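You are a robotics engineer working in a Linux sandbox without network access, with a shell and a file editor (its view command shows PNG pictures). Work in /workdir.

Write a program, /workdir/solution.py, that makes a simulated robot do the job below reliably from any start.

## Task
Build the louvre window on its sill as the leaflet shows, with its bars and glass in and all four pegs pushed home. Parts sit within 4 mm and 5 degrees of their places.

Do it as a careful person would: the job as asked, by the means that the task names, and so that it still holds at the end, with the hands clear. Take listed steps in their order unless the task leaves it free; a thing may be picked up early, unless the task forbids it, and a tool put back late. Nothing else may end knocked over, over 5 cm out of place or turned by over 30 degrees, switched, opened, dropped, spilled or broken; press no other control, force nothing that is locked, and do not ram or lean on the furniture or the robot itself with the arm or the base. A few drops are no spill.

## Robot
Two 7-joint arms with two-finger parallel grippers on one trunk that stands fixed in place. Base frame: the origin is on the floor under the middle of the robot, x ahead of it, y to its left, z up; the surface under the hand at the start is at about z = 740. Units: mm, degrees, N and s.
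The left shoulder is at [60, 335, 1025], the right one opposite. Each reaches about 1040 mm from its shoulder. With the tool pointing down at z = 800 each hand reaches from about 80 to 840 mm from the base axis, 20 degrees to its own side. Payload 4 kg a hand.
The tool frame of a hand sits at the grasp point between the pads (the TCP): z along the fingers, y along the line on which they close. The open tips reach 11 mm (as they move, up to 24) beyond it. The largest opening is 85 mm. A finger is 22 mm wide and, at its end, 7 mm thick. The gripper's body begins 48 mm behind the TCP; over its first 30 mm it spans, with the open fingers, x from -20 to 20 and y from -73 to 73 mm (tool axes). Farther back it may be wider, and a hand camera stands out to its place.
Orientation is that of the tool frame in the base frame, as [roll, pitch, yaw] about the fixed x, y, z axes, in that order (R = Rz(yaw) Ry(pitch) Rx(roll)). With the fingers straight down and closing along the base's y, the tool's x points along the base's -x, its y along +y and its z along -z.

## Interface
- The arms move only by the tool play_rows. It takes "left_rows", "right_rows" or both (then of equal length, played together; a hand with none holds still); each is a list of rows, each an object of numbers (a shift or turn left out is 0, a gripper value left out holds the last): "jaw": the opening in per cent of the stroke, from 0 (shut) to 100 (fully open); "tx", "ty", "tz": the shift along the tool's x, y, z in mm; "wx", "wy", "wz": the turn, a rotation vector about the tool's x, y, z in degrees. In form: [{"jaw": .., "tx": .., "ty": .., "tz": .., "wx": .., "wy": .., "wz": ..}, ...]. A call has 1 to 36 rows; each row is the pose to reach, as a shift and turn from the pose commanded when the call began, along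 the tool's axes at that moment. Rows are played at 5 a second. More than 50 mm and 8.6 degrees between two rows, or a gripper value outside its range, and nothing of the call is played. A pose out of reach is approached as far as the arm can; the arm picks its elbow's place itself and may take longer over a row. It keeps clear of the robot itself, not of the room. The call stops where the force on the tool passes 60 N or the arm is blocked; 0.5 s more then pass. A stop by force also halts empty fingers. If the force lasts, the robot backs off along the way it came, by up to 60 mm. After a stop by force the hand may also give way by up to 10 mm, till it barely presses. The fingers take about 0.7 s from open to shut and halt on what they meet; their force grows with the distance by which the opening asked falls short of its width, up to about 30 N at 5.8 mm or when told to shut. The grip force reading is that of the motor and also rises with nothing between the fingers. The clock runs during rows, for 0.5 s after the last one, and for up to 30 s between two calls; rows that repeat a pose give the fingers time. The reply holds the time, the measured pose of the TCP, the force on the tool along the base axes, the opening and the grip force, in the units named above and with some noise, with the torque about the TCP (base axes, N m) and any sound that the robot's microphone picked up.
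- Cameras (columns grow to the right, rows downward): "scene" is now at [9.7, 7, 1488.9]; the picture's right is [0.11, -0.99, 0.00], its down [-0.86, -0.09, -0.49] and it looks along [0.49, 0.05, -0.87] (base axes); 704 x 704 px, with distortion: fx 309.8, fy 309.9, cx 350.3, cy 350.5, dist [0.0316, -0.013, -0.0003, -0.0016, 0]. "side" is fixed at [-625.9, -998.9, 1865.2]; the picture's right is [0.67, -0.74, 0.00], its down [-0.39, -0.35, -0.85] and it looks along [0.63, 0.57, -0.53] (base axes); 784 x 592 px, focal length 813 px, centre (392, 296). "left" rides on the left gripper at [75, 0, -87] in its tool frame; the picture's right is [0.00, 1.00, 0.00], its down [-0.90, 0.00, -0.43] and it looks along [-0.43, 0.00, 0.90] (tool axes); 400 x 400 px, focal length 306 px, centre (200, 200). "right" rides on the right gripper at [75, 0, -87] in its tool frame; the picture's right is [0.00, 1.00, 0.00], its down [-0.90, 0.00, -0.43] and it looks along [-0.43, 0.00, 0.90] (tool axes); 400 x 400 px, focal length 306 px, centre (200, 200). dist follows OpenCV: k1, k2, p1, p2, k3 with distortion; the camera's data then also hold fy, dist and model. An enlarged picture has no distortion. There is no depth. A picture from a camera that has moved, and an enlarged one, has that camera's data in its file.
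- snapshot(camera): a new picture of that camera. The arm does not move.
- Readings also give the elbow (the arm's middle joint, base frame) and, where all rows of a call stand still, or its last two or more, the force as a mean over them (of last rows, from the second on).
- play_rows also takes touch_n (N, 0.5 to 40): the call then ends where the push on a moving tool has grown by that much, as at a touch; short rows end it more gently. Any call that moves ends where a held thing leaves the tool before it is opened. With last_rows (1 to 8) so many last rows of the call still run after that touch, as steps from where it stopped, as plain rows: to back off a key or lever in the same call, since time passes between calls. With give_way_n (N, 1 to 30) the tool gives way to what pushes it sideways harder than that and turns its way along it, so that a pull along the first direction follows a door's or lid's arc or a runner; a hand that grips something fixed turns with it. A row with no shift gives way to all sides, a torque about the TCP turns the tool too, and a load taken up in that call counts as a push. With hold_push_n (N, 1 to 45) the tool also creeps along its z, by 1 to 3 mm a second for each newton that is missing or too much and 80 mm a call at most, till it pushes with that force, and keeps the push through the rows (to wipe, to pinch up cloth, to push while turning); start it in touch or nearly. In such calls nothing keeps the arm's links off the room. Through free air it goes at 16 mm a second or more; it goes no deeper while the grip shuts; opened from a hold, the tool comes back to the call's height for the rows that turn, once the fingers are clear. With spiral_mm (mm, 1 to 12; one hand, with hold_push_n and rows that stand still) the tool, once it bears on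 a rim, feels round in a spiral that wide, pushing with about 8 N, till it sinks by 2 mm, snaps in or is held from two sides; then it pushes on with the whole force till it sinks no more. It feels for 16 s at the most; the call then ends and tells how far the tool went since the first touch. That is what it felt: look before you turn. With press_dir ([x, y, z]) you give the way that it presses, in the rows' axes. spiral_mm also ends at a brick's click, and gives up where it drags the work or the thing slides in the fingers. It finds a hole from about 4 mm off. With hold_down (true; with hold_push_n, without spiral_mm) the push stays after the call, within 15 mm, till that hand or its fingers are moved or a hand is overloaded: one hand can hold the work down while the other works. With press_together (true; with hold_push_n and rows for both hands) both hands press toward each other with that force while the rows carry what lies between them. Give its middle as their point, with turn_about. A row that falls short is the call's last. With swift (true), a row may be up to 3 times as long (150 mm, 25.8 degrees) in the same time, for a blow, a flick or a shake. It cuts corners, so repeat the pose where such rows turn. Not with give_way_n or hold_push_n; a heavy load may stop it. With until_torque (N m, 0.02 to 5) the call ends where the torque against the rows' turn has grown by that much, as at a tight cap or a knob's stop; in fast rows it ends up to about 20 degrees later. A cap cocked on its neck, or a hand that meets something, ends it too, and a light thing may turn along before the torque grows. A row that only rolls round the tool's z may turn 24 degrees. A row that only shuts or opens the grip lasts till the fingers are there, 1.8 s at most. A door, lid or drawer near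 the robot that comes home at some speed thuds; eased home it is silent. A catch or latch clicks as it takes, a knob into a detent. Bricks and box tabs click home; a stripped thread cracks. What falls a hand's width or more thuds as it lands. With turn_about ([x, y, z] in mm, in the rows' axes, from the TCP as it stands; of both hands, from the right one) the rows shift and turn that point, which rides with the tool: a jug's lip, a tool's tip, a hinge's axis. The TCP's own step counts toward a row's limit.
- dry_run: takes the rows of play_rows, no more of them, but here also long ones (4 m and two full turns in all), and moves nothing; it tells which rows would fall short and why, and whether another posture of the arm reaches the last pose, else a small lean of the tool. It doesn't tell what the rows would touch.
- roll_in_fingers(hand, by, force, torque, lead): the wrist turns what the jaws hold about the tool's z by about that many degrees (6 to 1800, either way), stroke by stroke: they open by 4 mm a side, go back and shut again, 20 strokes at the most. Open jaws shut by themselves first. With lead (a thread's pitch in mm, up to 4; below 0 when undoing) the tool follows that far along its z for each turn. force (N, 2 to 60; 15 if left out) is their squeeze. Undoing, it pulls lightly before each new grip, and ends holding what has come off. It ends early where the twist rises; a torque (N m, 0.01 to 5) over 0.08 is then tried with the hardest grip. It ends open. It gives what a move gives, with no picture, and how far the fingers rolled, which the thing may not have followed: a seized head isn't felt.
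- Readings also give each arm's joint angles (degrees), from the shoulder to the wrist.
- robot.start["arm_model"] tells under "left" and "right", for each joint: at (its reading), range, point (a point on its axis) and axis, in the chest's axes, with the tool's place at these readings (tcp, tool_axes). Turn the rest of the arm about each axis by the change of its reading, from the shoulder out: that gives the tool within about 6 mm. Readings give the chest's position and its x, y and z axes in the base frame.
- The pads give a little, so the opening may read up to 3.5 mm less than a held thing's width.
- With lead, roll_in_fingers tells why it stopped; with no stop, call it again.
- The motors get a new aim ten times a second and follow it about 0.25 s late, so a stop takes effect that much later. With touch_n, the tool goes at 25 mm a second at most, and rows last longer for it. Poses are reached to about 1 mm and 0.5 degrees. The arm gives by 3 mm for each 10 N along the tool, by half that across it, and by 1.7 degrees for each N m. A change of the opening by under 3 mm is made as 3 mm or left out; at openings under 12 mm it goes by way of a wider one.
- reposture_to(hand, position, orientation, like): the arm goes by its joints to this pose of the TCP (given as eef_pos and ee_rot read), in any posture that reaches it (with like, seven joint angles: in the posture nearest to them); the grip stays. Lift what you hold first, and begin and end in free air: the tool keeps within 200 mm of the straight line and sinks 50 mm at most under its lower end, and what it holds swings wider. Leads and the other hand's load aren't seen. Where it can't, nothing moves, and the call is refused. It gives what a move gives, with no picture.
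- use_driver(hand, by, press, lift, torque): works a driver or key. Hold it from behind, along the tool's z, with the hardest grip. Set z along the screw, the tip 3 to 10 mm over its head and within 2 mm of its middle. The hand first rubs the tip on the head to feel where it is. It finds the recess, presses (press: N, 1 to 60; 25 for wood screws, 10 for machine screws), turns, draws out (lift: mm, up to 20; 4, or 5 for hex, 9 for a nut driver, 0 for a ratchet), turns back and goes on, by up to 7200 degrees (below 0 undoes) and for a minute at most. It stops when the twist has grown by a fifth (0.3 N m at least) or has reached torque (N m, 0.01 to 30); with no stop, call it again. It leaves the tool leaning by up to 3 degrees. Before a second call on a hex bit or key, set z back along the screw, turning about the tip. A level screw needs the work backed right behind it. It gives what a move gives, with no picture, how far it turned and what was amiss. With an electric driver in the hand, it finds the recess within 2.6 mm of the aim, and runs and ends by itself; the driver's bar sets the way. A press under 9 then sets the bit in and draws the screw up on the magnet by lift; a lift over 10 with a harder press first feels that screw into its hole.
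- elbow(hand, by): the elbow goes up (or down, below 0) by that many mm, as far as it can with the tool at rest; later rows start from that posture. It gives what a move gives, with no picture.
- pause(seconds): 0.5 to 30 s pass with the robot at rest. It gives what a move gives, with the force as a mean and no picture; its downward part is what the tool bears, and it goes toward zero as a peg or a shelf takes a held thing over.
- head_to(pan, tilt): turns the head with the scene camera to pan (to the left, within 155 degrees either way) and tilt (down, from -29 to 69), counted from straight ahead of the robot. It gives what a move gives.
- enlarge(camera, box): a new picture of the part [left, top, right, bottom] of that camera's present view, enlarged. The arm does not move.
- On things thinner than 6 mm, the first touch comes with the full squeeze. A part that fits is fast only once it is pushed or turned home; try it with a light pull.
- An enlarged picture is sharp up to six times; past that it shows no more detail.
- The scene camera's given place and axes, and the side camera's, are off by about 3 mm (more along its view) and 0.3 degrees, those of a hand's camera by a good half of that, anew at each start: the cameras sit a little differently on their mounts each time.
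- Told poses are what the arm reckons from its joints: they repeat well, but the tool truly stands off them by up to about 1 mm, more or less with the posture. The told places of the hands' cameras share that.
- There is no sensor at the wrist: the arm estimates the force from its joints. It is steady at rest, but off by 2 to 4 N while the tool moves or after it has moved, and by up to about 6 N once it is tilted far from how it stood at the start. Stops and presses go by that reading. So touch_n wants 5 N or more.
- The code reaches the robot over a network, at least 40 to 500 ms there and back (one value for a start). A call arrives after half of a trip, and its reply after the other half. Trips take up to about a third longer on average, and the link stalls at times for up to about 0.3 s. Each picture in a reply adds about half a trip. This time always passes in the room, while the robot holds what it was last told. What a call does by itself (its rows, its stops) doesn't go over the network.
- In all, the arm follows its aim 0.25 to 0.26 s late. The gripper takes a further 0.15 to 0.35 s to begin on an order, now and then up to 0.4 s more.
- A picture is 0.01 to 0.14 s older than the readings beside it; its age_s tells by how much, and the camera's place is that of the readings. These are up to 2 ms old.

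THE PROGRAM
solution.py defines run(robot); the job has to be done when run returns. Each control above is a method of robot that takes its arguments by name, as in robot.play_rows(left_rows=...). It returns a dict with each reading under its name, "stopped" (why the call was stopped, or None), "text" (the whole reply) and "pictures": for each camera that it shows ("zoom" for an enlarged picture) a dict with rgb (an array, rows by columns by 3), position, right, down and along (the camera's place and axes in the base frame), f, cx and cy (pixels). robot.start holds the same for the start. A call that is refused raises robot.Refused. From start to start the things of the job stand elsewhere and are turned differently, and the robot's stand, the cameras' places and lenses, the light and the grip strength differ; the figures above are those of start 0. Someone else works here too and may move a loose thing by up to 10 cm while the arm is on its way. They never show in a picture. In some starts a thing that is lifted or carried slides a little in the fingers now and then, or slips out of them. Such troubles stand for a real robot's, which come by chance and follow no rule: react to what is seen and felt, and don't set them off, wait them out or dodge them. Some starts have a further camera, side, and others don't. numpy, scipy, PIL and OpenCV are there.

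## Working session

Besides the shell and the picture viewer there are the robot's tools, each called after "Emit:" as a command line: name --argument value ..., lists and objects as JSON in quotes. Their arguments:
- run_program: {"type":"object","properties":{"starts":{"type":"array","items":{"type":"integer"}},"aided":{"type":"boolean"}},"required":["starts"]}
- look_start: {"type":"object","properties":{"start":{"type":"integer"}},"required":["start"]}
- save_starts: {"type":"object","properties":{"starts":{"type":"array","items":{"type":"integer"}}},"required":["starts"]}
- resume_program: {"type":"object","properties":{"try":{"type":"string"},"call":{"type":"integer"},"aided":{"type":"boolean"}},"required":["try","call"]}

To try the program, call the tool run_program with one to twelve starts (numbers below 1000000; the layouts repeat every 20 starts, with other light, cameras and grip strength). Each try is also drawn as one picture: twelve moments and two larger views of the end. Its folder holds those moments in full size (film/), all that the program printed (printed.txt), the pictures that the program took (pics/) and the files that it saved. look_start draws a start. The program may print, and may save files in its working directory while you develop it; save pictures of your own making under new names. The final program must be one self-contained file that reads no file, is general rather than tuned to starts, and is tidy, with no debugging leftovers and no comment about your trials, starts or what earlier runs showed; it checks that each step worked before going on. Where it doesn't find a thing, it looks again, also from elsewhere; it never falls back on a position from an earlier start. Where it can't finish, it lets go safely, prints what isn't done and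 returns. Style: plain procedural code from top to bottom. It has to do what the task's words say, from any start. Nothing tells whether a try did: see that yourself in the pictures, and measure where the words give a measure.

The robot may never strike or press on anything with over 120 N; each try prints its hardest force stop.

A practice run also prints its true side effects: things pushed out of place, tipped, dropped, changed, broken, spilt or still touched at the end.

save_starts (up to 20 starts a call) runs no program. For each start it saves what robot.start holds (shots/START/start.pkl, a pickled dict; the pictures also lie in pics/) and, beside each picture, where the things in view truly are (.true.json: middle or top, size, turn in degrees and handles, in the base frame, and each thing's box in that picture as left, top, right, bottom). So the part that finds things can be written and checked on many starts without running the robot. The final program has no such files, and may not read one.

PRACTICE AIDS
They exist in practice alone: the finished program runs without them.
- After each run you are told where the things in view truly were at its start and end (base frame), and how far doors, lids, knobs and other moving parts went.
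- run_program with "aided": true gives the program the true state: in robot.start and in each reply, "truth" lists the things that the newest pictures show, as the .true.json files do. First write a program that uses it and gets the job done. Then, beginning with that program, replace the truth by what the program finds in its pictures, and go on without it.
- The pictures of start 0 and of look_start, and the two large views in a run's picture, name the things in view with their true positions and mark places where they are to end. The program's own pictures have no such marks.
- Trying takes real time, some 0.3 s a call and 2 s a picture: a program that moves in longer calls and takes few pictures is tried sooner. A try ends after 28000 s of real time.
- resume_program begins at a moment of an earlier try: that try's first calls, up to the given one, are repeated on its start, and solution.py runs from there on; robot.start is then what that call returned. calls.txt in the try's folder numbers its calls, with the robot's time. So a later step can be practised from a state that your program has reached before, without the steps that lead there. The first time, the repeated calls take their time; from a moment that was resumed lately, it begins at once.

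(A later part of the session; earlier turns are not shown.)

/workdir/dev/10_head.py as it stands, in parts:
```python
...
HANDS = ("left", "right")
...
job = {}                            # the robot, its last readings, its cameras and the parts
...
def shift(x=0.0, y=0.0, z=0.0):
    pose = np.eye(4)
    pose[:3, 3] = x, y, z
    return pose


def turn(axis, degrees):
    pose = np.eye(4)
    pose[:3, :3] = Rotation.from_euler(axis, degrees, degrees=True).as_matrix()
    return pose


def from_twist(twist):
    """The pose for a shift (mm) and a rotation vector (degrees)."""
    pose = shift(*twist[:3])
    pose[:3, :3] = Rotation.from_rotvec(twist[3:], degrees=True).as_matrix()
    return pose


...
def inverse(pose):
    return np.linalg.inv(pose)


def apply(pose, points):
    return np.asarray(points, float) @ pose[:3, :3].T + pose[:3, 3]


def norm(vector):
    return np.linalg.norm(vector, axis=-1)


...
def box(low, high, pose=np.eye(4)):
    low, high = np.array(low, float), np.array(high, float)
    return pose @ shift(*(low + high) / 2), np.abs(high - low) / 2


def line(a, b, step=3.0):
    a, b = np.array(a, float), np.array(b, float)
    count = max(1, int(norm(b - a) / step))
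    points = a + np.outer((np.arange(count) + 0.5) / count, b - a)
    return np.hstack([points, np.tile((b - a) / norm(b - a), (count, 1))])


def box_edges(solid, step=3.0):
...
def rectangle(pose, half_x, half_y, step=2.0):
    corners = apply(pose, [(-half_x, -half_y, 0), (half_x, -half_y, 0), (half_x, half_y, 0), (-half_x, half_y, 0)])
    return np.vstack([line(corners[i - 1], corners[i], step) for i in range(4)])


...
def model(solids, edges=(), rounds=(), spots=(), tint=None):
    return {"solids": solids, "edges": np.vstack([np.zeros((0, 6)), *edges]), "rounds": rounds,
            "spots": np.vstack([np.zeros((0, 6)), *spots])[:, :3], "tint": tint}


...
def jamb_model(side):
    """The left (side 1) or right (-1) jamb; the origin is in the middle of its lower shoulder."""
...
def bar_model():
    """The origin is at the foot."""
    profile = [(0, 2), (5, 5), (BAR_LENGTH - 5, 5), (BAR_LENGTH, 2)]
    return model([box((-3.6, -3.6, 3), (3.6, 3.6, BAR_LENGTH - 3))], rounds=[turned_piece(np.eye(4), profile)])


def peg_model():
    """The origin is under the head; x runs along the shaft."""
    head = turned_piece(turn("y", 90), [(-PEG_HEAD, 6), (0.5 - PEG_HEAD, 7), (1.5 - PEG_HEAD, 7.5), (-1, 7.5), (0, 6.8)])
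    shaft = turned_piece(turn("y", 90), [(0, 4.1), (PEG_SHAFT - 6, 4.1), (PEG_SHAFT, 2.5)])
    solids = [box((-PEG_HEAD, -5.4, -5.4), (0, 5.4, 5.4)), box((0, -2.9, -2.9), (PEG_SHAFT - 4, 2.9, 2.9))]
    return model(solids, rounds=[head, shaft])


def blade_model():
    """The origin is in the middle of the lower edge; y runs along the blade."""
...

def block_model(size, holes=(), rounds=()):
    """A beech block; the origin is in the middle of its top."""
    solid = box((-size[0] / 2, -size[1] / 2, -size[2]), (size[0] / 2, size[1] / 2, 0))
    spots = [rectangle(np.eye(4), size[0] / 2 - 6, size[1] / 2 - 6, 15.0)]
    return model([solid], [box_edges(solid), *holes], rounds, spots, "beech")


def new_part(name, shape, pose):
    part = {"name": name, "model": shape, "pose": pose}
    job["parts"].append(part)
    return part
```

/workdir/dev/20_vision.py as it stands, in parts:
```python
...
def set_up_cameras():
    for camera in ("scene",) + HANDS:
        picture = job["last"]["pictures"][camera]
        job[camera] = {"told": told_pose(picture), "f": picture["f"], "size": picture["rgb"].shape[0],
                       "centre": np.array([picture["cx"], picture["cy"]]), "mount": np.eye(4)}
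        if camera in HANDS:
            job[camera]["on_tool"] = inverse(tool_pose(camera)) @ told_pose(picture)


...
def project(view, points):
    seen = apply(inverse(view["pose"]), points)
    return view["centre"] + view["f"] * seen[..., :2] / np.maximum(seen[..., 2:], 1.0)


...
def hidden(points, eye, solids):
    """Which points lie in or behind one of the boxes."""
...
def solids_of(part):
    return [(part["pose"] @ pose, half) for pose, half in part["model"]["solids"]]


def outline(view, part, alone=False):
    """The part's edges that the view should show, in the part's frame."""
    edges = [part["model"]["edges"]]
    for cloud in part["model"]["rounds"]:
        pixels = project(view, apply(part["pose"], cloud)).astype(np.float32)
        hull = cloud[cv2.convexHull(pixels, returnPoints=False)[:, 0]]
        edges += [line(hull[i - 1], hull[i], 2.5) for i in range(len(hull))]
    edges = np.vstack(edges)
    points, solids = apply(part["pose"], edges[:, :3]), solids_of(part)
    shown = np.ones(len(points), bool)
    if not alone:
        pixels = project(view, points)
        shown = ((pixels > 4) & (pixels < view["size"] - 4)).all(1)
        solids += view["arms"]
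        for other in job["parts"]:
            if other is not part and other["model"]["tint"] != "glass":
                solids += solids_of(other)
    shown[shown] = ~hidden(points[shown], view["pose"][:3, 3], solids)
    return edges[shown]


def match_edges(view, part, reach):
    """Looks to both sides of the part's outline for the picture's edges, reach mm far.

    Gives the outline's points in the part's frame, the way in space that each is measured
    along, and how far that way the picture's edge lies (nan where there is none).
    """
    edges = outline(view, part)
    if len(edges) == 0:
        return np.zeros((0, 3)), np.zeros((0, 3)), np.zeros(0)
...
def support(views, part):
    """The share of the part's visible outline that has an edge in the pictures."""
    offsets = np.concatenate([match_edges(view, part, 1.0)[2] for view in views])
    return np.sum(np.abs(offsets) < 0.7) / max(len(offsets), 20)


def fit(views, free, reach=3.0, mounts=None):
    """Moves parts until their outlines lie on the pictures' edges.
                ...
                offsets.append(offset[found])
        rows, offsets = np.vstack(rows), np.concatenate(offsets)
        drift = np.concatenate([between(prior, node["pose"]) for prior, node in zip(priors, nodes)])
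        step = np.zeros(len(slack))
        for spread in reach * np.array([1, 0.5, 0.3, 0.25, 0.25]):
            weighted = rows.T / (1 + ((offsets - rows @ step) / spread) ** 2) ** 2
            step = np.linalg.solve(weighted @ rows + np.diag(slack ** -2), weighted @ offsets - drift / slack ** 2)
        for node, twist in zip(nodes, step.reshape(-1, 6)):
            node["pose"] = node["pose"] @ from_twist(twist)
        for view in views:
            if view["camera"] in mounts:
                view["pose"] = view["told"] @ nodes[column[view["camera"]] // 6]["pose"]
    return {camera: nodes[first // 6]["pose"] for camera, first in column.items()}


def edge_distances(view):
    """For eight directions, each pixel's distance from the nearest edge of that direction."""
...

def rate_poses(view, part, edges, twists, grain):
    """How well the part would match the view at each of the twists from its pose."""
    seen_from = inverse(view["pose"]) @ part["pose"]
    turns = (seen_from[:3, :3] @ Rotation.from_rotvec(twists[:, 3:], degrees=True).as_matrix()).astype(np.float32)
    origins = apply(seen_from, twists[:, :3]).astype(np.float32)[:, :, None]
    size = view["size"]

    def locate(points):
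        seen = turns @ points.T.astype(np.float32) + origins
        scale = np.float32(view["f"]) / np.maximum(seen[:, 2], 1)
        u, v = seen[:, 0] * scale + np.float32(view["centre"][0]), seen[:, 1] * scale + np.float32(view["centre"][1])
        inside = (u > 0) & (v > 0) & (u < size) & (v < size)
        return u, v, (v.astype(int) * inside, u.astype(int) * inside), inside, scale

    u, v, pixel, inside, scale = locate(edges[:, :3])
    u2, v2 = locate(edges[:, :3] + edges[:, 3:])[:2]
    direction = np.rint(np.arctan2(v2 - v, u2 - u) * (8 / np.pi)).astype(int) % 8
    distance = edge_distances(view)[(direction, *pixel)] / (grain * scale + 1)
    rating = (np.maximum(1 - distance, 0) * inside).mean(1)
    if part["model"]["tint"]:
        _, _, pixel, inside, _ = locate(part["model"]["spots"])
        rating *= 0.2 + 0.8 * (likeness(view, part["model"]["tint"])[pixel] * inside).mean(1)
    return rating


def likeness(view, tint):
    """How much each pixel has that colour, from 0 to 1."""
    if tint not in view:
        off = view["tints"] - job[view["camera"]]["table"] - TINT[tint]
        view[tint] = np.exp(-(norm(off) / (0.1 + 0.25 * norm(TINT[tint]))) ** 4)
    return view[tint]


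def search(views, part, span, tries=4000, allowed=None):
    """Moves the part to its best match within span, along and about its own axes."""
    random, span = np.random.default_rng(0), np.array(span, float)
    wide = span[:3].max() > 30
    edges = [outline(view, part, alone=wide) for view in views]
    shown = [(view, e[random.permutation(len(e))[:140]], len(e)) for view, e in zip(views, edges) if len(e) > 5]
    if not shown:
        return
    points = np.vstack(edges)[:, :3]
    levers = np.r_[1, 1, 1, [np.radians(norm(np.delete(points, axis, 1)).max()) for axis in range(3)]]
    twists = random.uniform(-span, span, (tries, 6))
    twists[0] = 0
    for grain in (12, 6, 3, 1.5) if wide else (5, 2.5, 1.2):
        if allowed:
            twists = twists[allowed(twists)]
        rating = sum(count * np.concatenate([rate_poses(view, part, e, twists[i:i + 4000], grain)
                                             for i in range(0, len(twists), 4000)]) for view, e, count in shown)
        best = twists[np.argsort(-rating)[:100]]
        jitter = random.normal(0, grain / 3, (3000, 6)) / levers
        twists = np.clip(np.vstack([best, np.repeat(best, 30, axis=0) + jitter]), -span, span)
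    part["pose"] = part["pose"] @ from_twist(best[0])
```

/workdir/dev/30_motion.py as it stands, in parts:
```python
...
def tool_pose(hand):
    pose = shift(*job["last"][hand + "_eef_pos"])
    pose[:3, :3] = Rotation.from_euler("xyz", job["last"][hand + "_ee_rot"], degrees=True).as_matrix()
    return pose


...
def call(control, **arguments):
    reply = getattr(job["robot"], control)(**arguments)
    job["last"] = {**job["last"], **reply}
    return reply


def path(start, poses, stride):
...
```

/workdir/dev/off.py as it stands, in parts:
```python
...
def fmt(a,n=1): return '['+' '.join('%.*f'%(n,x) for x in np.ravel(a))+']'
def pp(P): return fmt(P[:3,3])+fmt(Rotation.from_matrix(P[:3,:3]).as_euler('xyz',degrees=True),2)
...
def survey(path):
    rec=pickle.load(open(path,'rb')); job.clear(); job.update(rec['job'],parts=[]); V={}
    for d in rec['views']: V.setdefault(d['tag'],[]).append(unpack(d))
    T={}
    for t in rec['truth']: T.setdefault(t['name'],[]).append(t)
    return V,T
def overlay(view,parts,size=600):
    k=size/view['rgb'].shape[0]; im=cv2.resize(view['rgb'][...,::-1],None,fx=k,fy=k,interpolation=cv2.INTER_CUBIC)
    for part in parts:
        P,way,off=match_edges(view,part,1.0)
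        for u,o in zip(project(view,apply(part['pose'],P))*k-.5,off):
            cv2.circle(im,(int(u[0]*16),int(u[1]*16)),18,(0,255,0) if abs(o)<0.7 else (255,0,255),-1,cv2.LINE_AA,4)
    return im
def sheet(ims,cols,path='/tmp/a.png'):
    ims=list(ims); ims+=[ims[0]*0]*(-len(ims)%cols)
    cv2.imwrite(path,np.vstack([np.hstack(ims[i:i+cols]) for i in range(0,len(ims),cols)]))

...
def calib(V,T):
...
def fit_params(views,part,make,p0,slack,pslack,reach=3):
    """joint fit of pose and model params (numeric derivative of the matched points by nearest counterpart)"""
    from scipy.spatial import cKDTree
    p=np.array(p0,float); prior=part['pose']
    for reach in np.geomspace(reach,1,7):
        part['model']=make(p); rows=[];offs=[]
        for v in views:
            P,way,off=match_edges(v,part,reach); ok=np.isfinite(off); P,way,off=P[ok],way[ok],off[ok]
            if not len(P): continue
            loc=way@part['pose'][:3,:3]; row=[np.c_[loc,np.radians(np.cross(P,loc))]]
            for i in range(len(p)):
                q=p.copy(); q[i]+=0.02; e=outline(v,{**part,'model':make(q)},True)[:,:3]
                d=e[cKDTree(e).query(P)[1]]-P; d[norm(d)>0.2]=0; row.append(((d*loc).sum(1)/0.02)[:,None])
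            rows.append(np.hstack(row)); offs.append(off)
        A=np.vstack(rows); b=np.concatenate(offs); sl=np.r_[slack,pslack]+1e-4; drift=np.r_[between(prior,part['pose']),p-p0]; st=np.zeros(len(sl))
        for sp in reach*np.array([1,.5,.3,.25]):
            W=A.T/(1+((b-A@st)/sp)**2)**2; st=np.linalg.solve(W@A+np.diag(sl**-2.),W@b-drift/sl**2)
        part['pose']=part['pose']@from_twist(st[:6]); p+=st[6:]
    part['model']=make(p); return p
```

View /tmp/a.png

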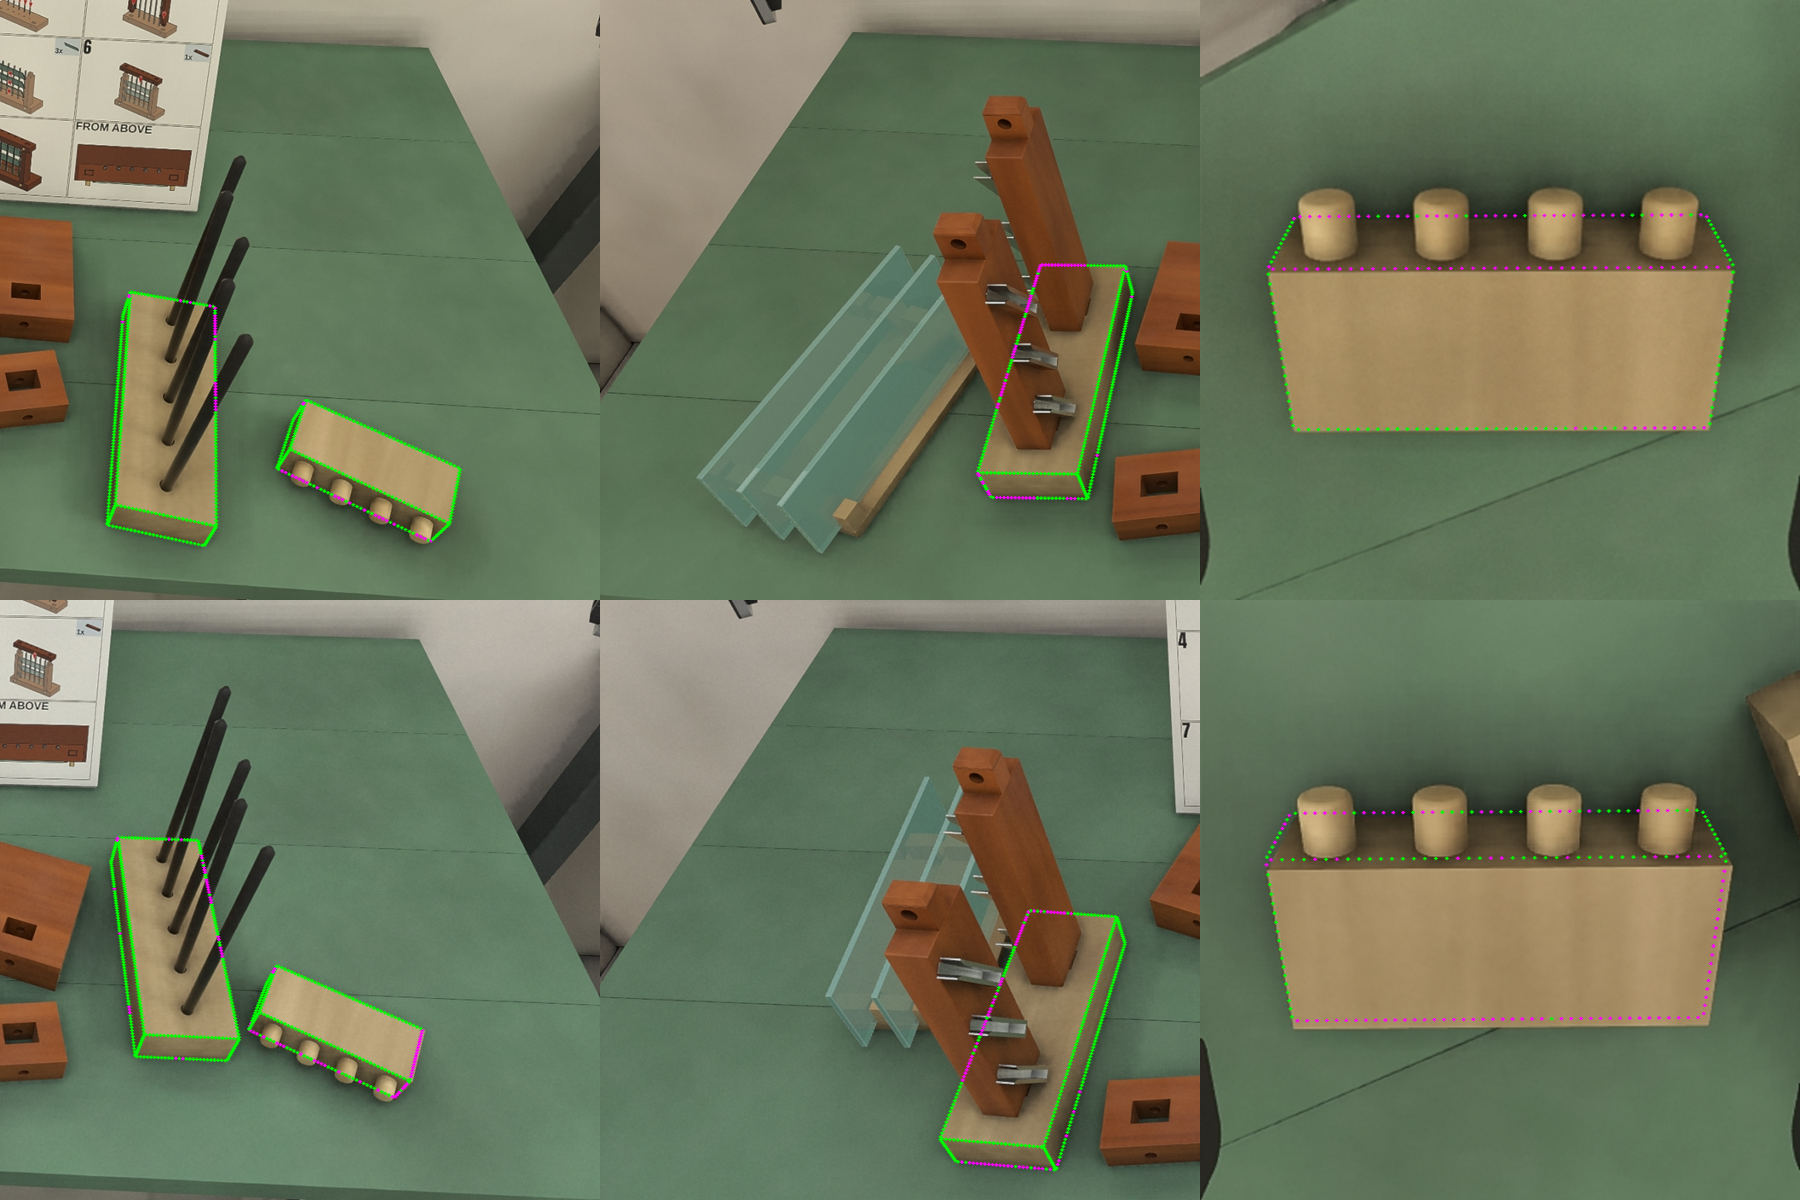

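```bash
cd /workdir; python - <<'E'
exec(open('/workdir/dev/off.py').read())
ims=[]
for run in('005_start21','005_start30'):
    V,T=survey('/workdir/runs/%s/survey.pkl'%run)
    sill,rail=calib(V,T)
    for c in('scene','left','right'): print(c,pp(job[c]['mount']))
    g=T['frame peg']; c=np.mean([t['centre'] for t in g],0); print(c,g[0]['yaw']+90)
    for tag in('right','pegs','bars'):
        block=new_part('block',block_model((55,128,36)),shift(c[0],c[1],776)@turn('z',g[0]['yaw']+90)@shift(10))
        fit(V[tag],[(block,(9,9,0,0,0,3))],5); print(tag,pp(block['pose']),support(V[tag],block))
        fit(V[tag],[(block,(9,9,5,0,0,3))],2); print('   ',pp(block['pose']),support(V[tag],block))
        job['parts'].pop()
    print(pp(V['pegs'][0]['tool']['right']),pp(inverse(V['pegs'][0]['tool']['right'])@V['pegs'][0]['told']),pp(job['right']['on_tool']))
E
tail -5 runs/005_start30/calls.txt; cat runs/005_start30/printed.txt
```

```text
scene [-2.2 1.3 2.3][0.21 -0.09 0.15]
left [2.7 -0.7 -1.9][0.15 -0.18 0.15]
right [0.9 0.7 1.4][-0.04 -0.02 0.06]
[ 399.75 -364.5   763.  ] -27.0
right [409.7 -368.7 776.0][-0.00 -0.00 -26.68] 0.8935185185185185
    [408.8 -367.9 777.5][-0.00 -0.00 -26.65] 0.8981481481481481
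pegs [411.1 -369.2 776.0][0.00 -0.00 -26.72] 0.9032258064516129
    [410.8 -369.0 776.6][0.00 -0.00 -26.70] 0.9032258064516129
bars [410.4 -368.6 776.0][-0.00 -0.00 -26.74] 0.7916666666666666
    [409.9 -367.8 777.4][-0.00 -0.00 -26.72] 0.7777777777777778
[365.0 -347.1 900.9][179.90 5.10 153.20] [74.9 -0.5 -88.0][-25.42 0.02 89.99] [75.0 -0.5 -87.9][-25.50 0.06 89.97]
scene [-6.9 2.4 4.1][-0.16 0.67 0.42]
left [-0.3 -0.9 1.3][0.29 -0.21 0.24]
right [1.1 1.0 0.5][0.01 -0.16 0.44]
[ 430.5 -350.5  763. ] -28.0
right [437.0 -355.6 776.0][-0.00 -0.00 -28.14] 0.8657407407407407
    [436.0 -354.7 777.8][-0.00 -0.00 -28.12] 0.8842592592592593
pegs [440.8 -355.1 776.0][0.00 -0.00 -28.12] 0.9193548387096774
    [440.3 -355.0 776.9][-0.00 -0.00 -28.14] 0.9086021505376344
bars [438.9 -354.1 776.0][-0.00 -0.00 -28.23] 0.7685185185185185
    [438.6 -353.7 776.9][-0.00 -0.00 -28.19] 0.7685185185185185
[395.9 -331.5 899.8][179.80 5.00 151.90] [75.1 -0.4 -87.9][-25.50 0.06 90.00] [74.8 -0.6 -88.0][-25.42 0.10 90.04]
30 46.9 s play_rows
31 47.2 s enlarge
32 53.5 s play_rows
33 53.8 s enlarge
34 54.2 s dry_run
right [11.4, 47.1, -75.6, 57.3, 46.7, 102.7, 147.0]
right [18.2, 31.5, -67.8, 79.1, 44.3, 86.2, 95.5]
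right [16.4, 40.0, -56.5, 57.6, 32.5, 96.6, 68.3]
right [21.0, 37.5, -46.0, 56.8, 26.0, 94.5, 22.2]
left [15.1, 25.5, -26.4, 70.1, 11.0, 86.9, 175.1]
left [30.2, 10.3, -23.8, 91.7, 17.2, 70.4, 121.9]
left [24.1, 23.4, -13.6, 71.4, 5.2, 86.0, 92.8]
left [32.4, 23.4, -2.1, 70.6, 0.9, 86.0, 45.6]
pegs [-48.1, 27.4, -66.8, 121.8, 38.7, 49.5, 110.2] [-0.5 0.5 0.2 -0.2 -0.0 0.1]
jamb [-30.8, -16.6, -29.9, 117.3, -6.4, 55.6, 175.4]
glass [-12.8, 32.1, -3.2, 58.2, 1.5, 89.5, 9.0]
{'stopped': None, 'text': 'every row is in reach', 'every row is in reach': '', 'truth': [{'name': 'window sill', 'centre': [595.0, 43.0, 760.0], 'size': [370.0, 124.0, 40.0], 'yaw': -108.0, 'tilt': 0, 'foot_top_z': [740.0, 780.0]}, {'name': 'left jamb', 'centre': [401.0, 302.0, 885.0], 'size': [41.0, 60.0, 268.0], 'yaw': -92.0, 'tilt': 0, 'foot_top_z': [751.0, 1019.0]}, {'name': 'right jamb', 'centre': [522.0, 311.0, 885.0], 'size': [41.0, 60.0, 268.0], 'yaw': -92.0, 'tilt': 0, 'foot_top_z': [751.0, 1019.0]}, {'name': 'burglar bar', 'centre': [443.0, -225.0, 875.0], 'size': [10.0, 10.0, 254.0], 'yaw': -90.0, 'tilt': 1, 'foot_top_z': [748.0, 1002.0]}, {'name': 'burglar bar', 'centre': [486.0, -220.0, 875.0], 'size': [10.0, 10.0, 254.0], 'yaw': -90.0, 'tilt': 1, 'foot_top_z': [748.0, 1002.0]}, {'name': 'burglar bar', 'centre': [527.0, -225.0, 875.0], 'size': [10.0, 10.0, 254.0], 'yaw': -90.0, 'tilt': 1, 'foot_top_z': [748.0, 1002.0]}, {'name': 'burglar bar', 'centre': [570.0, -220.0, 875.0], 'size': [10.0, 10.0, 254.0], 'yaw': -90.0, 'tilt': 1, 'foot_top_z': [748.0, 1002.0]}, {'name': 'burglar bar', 'centre': [611.0, -225.0, 875.0], 'size': [10.0, 10.0, 254.0], 'yaw': -90.0, 'tilt': 1, 'foot_top_z': [748.0, 1002.0]}, {'name': 'glass blade', 'centre': [569.0, 458.0, 788.0], 'size': [246.0, 5.0, 76.0], 'yaw':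 1.0, 'tilt': 0, 'foot_top_z': [750.0, 826.0]}, {'name': 'glass blade', 'centre': [570.0, 422.0, 788.0], 'size': [246.0, 5.0, 76.0], 'yaw': 1.0, 'tilt': 0, 'foot_top_z': [750.0, 826.0]}, {'name': 'glass blade', 'centre': [570.0, 386.0, 788.0], 'size': [246.0, 5.0, 76.0], 'yaw': 1.0, 'tilt': 0, 'foot_top_z': [750.0, 826.0]}, {'name': 'head rail', 'centre': [403.0, 60.0, 756.0], 'size': [350.0, 58.0, 32.0], 'yaw': -84.0, 'tilt': 0, 'foot_top_z': [740.0, 772.0]}, {'name': 'frame peg', 'centre': [453.0, -308.0, 763.0], 'size': [15.0, 15.0, 66.0], 'yaw': -118.0, 'tilt': 90, 'foot_top_z': [755.0, 772.0]}, {'name': 'frame peg', 'centre': [438.0, -336.0, 763.0], 'size': [15.0, 15.0, 66.0], 'yaw': -118.0, 'tilt': 90, 'foot_top_z': [755.0, 772.0]}, {'name': 'frame peg', 'centre': [423.0, -365.0, 763.0], 'size': [15.0, 15.0, 66.0], 'yaw': -118.0, 'tilt': 90, 'foot_top_z': [755.0, 772.0]}, {'name': 'frame peg', 'centre': [408.0, -393.0, 763.0], 'size': [15.0, 15.0, 66.0], 'yaw': -118.0, 'tilt': 90, 'foot_top_z': [755.0, 772.0]}], 'pictures': {}}
```

```bash
cd /workdir; python - <<'E'
s=open('dev/10_head.py').read()
a=s.index('def block_model'); 
s=s[:a]+'''def block_model(length, width, height):
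    """A beech holder; the origin is in the middle of its top."""
    solid = box((-length / 2, -width / 2, -height), (length / 2, width / 2, 0))
    spots = [rectangle(np.eye(4), length / 2 - 6, width / 2 - 6, 15.0)]
    return model([solid], [box_edges(solid)], spots=spots, tint="beech")


def new_part(name, shape, pose, holder=None):
    """A thing of the job. One that has a holder goes where that goes, and is given in its frame."""
    part = {"name": name, "model": shape, "holder": holder, "pose": holder["pose"] @ pose if holder else pose}
    job["parts"].append(part)
    return part


def contents(holder):
    return [part for part in job["parts"] if part["holder"] is holder]


def relocate(thing, pose, apart=()):
    """Notes a thing's new pose, and with it those of what it holds, but for the parts listed."""
    for part in contents(thing):
        if not any(part is other for other in apart):
            part["pose"] = pose @ inverse(thing["pose"]) @ part["pose"]
    thing["pose"] = pose
'''
open('dev/10_head.py','w').write(s)

s=open('dev/20_vision.py').read()
s=s.replace('''"mount": np.eye(4)}
        if camera in HANDS:
''','''"mount": np.eye(4)}
        if camera in HANDS:
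            job[camera]["pose"] = tool_pose(camera)
''')
a=s.index('def outline'); b=s.index('def match_edges')
s=s[:a]+'''def outline(view, part, among=None):
    """The part's edges that the view should show, in the part's frame.

    Given a few parts that it stands among, nothing else counts as hiding it.
    """
    edges = [part["model"]["edges"]]
    for cloud in part["model"]["rounds"]:
        pixels = project(view, apply(part["pose"], cloud)).astype(np.float32)
        hull = cloud[cv2.convexHull(pixels, returnPoints=False)[:, 0]]
        edges += [line(hull[i - 1], hull[i], 2.5) for i in range(len(hull))]
    edges = np.vstack(edges)
    points, solids = apply(part["pose"], edges[:, :3]), solids_of(part)
    shown = np.ones(len(points), bool)
    if among is None:
        pixels = project(view, points)
        shown = ((pixels > 4) & (pixels < view["size"] - 4)).all(1)
        solids += view["arms"]
    for other in among or job["parts"]:
        if other is not part and other["model"]["tint"] != "glass":
            solids += solids_of(other)
    shown[shown] = ~hidden(points[shown], view["pose"][:3, 3], solids)
    return edges[shown]


'''+s[b:]
s=s.replace('''            node["pose"] = node["pose"] @ from_twist(twist)
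''','''            relocate(node, node["pose"] @ from_twist(twist), apart=nodes)
''')
a=s.index('def rate_poses'); b=s.index('def likeness')
s=s[:a]+'''def rate_poses(view, part, edges, spots, twists, grain):
    """How well the edges and the spots of colour would match the view at each twist of the part."""
    seen_from = inverse(view["pose"]) @ part["pose"]
    turns = (seen_from[:3, :3] @ Rotation.from_rotvec(twists[:, 3:], degrees=True).as_matrix()).astype(np.float32)
    origins = apply(seen_from, twists[:, :3]).astype(np.float32)[:, :, None]

    def locate(points):
        seen = turns @ points.T.astype(np.float32) + origins
        scale = np.float32(view["f"]) / np.maximum(seen[:, 2], 1)
        u, v = seen[:, 0] * scale + np.float32(view["centre"][0]), seen[:, 1] * scale + np.float32(view["centre"][1])
        inside = (u > 0) & (v > 0) & (u < view["size"]) & (v < view["size"])
        return u, v, (v.astype(int) * inside, u.astype(int) * inside), inside, scale

    u, v, pixel, inside, scale = locate(edges[:, :3])
    u2, v2 = locate(edges[:, :3] + edges[:, 3:])[:2]
    direction = np.rint(np.arctan2(v2 - v, u2 - u) * (8 / np.pi)).astype(int) % 8
    distance = edge_distances(view)[(direction, *pixel)] / (grain * scale + 1)
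    rating = (np.maximum(1 - distance, 0) * inside).mean(1)
    for tint, points in spots.items():
        _, _, pixel, inside, _ = locate(points)
        rating *= 0.2 + 0.8 * (likeness(view, tint)[pixel] * inside).mean(1)
    return rating


'''+s[b:]
a=s.index('def search')
s=s[:a]+'''def search(views, part, span, tries=4000):
    """Moves the part, with what it holds, to its best match within span, along and about its own axes."""
    random, span = np.random.default_rng(0), np.array(span, float)
    group, wide = [part] + contents(part), span[:3].max() > 30
    edges, spots = [[] for _ in views], {}
    for member in group:
        seat = inverse(part["pose"]) @ member["pose"]
        for view, found in zip(views, edges):
            shown = outline(view, member, group if wide else None)
            found += list(np.c_[apply(seat, shown[:, :3]), shown[:, 3:] @ seat[:3, :3].T])
        if member["model"]["tint"] and wide:
            spots.setdefault(member["model"]["tint"], []).extend(apply(seat, member["model"]["spots"]))
    spots = {tint: random.permutation(points)[:40] for tint, points in spots.items()}
    shown = [(view, random.permutation(found)[:160], len(found)) for view, found in zip(views, edges) if len(found) > 5]
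    if not shown:
        return
    points = np.vstack([found for _, found, _ in shown])[:, :3]
    levers = np.r_[1, 1, 1, [np.radians(norm(np.delete(points, axis, 1)).max()) for axis in range(3)]]
    twists = random.uniform(-span, span, (tries, 6))
    twists[0] = 0
    for grain in (12, 6, 3, 1.5) if wide else (5, 2.5, 1.2):
        rating = sum(count * np.concatenate([rate_poses(view, part, found, spots, twists[i:i + 4000], grain)
                                             for i in range(0, len(twists), 4000)]) for view, found, count in shown)
        best = twists[np.argsort(-rating)[:100]]
        jitter = random.normal(0, grain / 3, (3000, 6)) / levers
        twists = np.clip(np.vstack([best, np.repeat(best, 30, axis=0) + jitter]), -span, span)
    relocate(part, part["pose"] @ from_twist(best[0]))
'''
s=s.replace('''    offsets = np.concatenate([match_edges(view, part, 1.0)[2] for view in views])
    return np.sum(np.abs(offsets) < 0.7) / max(len(offsets), 20)''','''    offsets = np.concatenate([match_edges(view, part, 1.0)[2] for view in views])
    return np.sum(np.abs(offsets) < 0.8) / max(len(offsets), 20)''')
open('dev/20_vision.py','w').write(s)
s=open('dev/30_motion.py').read()
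s=s.replace('''    job["last"] = {**job["last"], **reply}
''','''    job["last"] = {**job["last"], **reply}
    for hand in HANDS:
        relocate(job[hand], tool_pose(hand))
''')
open('dev/30_motion.py','w').write(s)
s=open('dev/off.py').read()
s=s.replace("'model':make(q)},True)","'model':make(q)},[part])")
open('dev/off.py','w').write(s)
E
python - <<'E'
exec(open('/workdir/dev/off.py').read())
ims=[]
for run in('005_start21','005_start30'):
    V,T=survey('/workdir/runs/%s/survey.pkl'%run)
    t0=time.time()
    rack=new_part('rack',block_model(220,80,40),shift(520,-220,780))
    bars=[new_part('bar',bar_model(),shift(42*k,0,-32),rack) for k in range(-2,3)]
    block=new_part('block',block_model(55,128,37),shift(520,-340,777))
    pegs=[new_part('peg',peg_model(),shift(-27.5,y,-14),block) for y in(-48,-16,16,48)]
    stand=new_part('stand',block_model(220,80,40),shift(520,310,780))
    jambs=[new_part('jamb',jamb_model(s),shift(-60*s),stand) for s in(1,-1)]
    crate=new_part('crate',model([]),shift(550,450,750))
    blades=[new_part('blade',blade_model(),shift(0,y)@turn('z',90),crate) for y in(-36,0,36)]
    for p,tag,span in((rack,'right',(170,130,0,0,0,35)),(block,'right',(200,170,0,0,0,45)),(stand,'left',(170,130,0,0,0,35)),(crate,'left',(170,130,0,0,0,35))):
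        search(V[tag],p,span,40000); 
        print(p['name'],pp(p['pose']),[round(support(V[tag],q),2) for q in [p]+contents(p)],time.time()-t0)
    print(np.mean([t['centre'] for t in T['glass blade']],0),T['glass blade'][0]['yaw'])
    sill,rail=calib(V,T)
    for q in bars:
        vs=V['right']+V['bars']+V['cal'][:4]
        search(vs,q,(3,3,0,2,2,0)); fit(vs,[(q,(2,2,1,1.5,1.5,0))],1.5); print(pp(q['pose']),fmt(apply(q['pose'],(0,0,127))),round(support(vs,q),2))
    print([t['centre'] for t in T['burglar bar']])
    for q in jambs: vs=V['left']+V['jamb']; fit(vs,[(q,(3,3,1,1,1,2))],4); print(pp(q['pose']),support(V['left'],q),support(V['jamb'],q))
    for q in blades: vs=V['glass']; fit(vs,[(q,(3,3,0,0,1,2))],4); print(pp(q['pose']),support(V['left'],q),support(V['glass'],q))
    ims+=[overlay(V['right'][0],[rack,block]+bars+pegs),overlay(V['left'][0],[stand]+jambs+blades),overlay(V['glass'][0],blades)]
sheet(ims,3)
E
```

```text
rack [446.7 -205.4 780.0][0.00 0.00 -8.55] [np.float64(0.72), np.float64(0.51), np.float64(0.18), np.float64(0.43), np.float64(0.19), np.float64(0.49)] 0.4296259880065918
block [407.8 -374.2 777.0][0.00 0.00 -26.33] [np.float64(0.82), np.float64(0.82), np.float64(0.9), np.float64(0.97), np.float64(0.95)] 0.7025389671325684
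stand [522.7 306.0 780.0][0.00 0.00 3.19] [np.float64(0.94), np.float64(0.78), np.float64(0.9)] 1.1329317092895508
crate [477.4 458.4 750.0][0.00 0.00 -14.31] [np.float64(0.0), np.float64(0.94), np.float64(0.89), np.float64(0.85)] 1.4184417724609375
[479.   462.67 788.  ] -14.0
[371.3 -188.8 747.8][1.12 0.13 -8.56] [371.3 -191.3 874.8] 0.76
[412.0 -195.6 747.6][-1.28 1.22 -8.56] [415.1 -193.2 874.6] 0.78
[454.2 -201.6 747.4][1.18 0.31 -8.56] [454.5 -204.3 874.3] 0.82
[495.2 -207.0 747.8][-1.01 0.75 -8.55] [497.1 -205.0 874.8] 0.78
[537.4 -223.2 747.5][-0.84 0.01 -8.53] [537.7 -221.4 874.5] 0.67
[[372.0, -192.0, 875.0], [415.0, -193.0, 875.0], [455.0, -205.0, 875.0], [498.0, -206.0, 875.0], [537.0, -217.0, 875.0]]
[465.6 307.6 779.1][0.05 0.15 3.02] 0.8405797101449275 0.8192488262910798
[586.6 313.7 779.3][-0.04 -0.00 3.97] 0.9002695417789758 0.7533333333333333
[470.1 423.1 750.0][0.00 0.08 75.71] 0.5 0.45
[476.9 456.6 750.0][0.00 1.52 75.69] 0.6327433628318584 0.7117117117117117
[483.5 495.3 749.9][-0.01 -0.28 76.32] 0.25 0.4727272727272727
rack [531.3 -213.1 780.0][0.00 0.00 -7.82] [np.float64(0.3), np.float64(0.31), np.float64(0.51), np.float64(0.41), np.float64(0.57), np.float64(0.51)] 0.3840599060058594
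block [444.8 -356.0 777.0][0.00 0.00 -27.22] [np.float64(0.78), np.float64(0.82), np.float64(0.87), np.float64(1.0), np.float64(0.9)] 0.6787445545196533
stand [465.7 311.5 780.0][0.00 0.00 -2.06] [np.float64(0.9), np.float64(0.81), np.float64(0.61)] 1.128007173538208
crate [572.3 428.7 750.0][0.00 0.00 1.45] [np.float64(0.0), np.float64(0.85), np.float64(0.97), np.float64(0.89)] 1.4241833686828613
[569.67 422.   788.  ] 1.0
[448.3 -205.5 748.1][-0.81 1.21 -7.82] [451.2 -204.1 875.1] 0.38
[482.9 -211.9 747.5][1.44 0.18 -7.80] [482.9 -215.2 874.5] 0.48
[532.2 -216.0 748.0][1.18 0.37 -7.81] [532.7 -218.7 875.0] 0.54
[566.7 -223.3 748.2][-1.25 0.11 -7.83] [567.3 -220.6 875.2] 0.91
[612.2 -226.0 748.3][0.77 -1.01 -7.82] [609.7 -227.4 875.3] 0.75
[[443.0, -225.0, 875.0], [486.0, -220.0, 875.0], [527.0, -225.0, 875.0], [570.0, -220.0, 875.0], [611.0, -225.0, 875.0]]
[403.9 310.4 780.4][0.21 0.09 -2.69] 0.8594059405940594 0.7325102880658436
[528.1 309.2 778.4][0.69 -0.36 -4.89] 0.4621409921671018 0.412751677852349
[571.5 392.8 750.0][-0.00 -0.09 92.33] 0.1016949152542373 0.32727272727272727
[570.5 427.1 750.0][0.00 -0.23 90.75] 0.26436781609195403 0.30180180180180183
[569.9 467.1 749.9][0.02 -2.99 90.85] 0.1450980392156863 0.6441441441441441
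```

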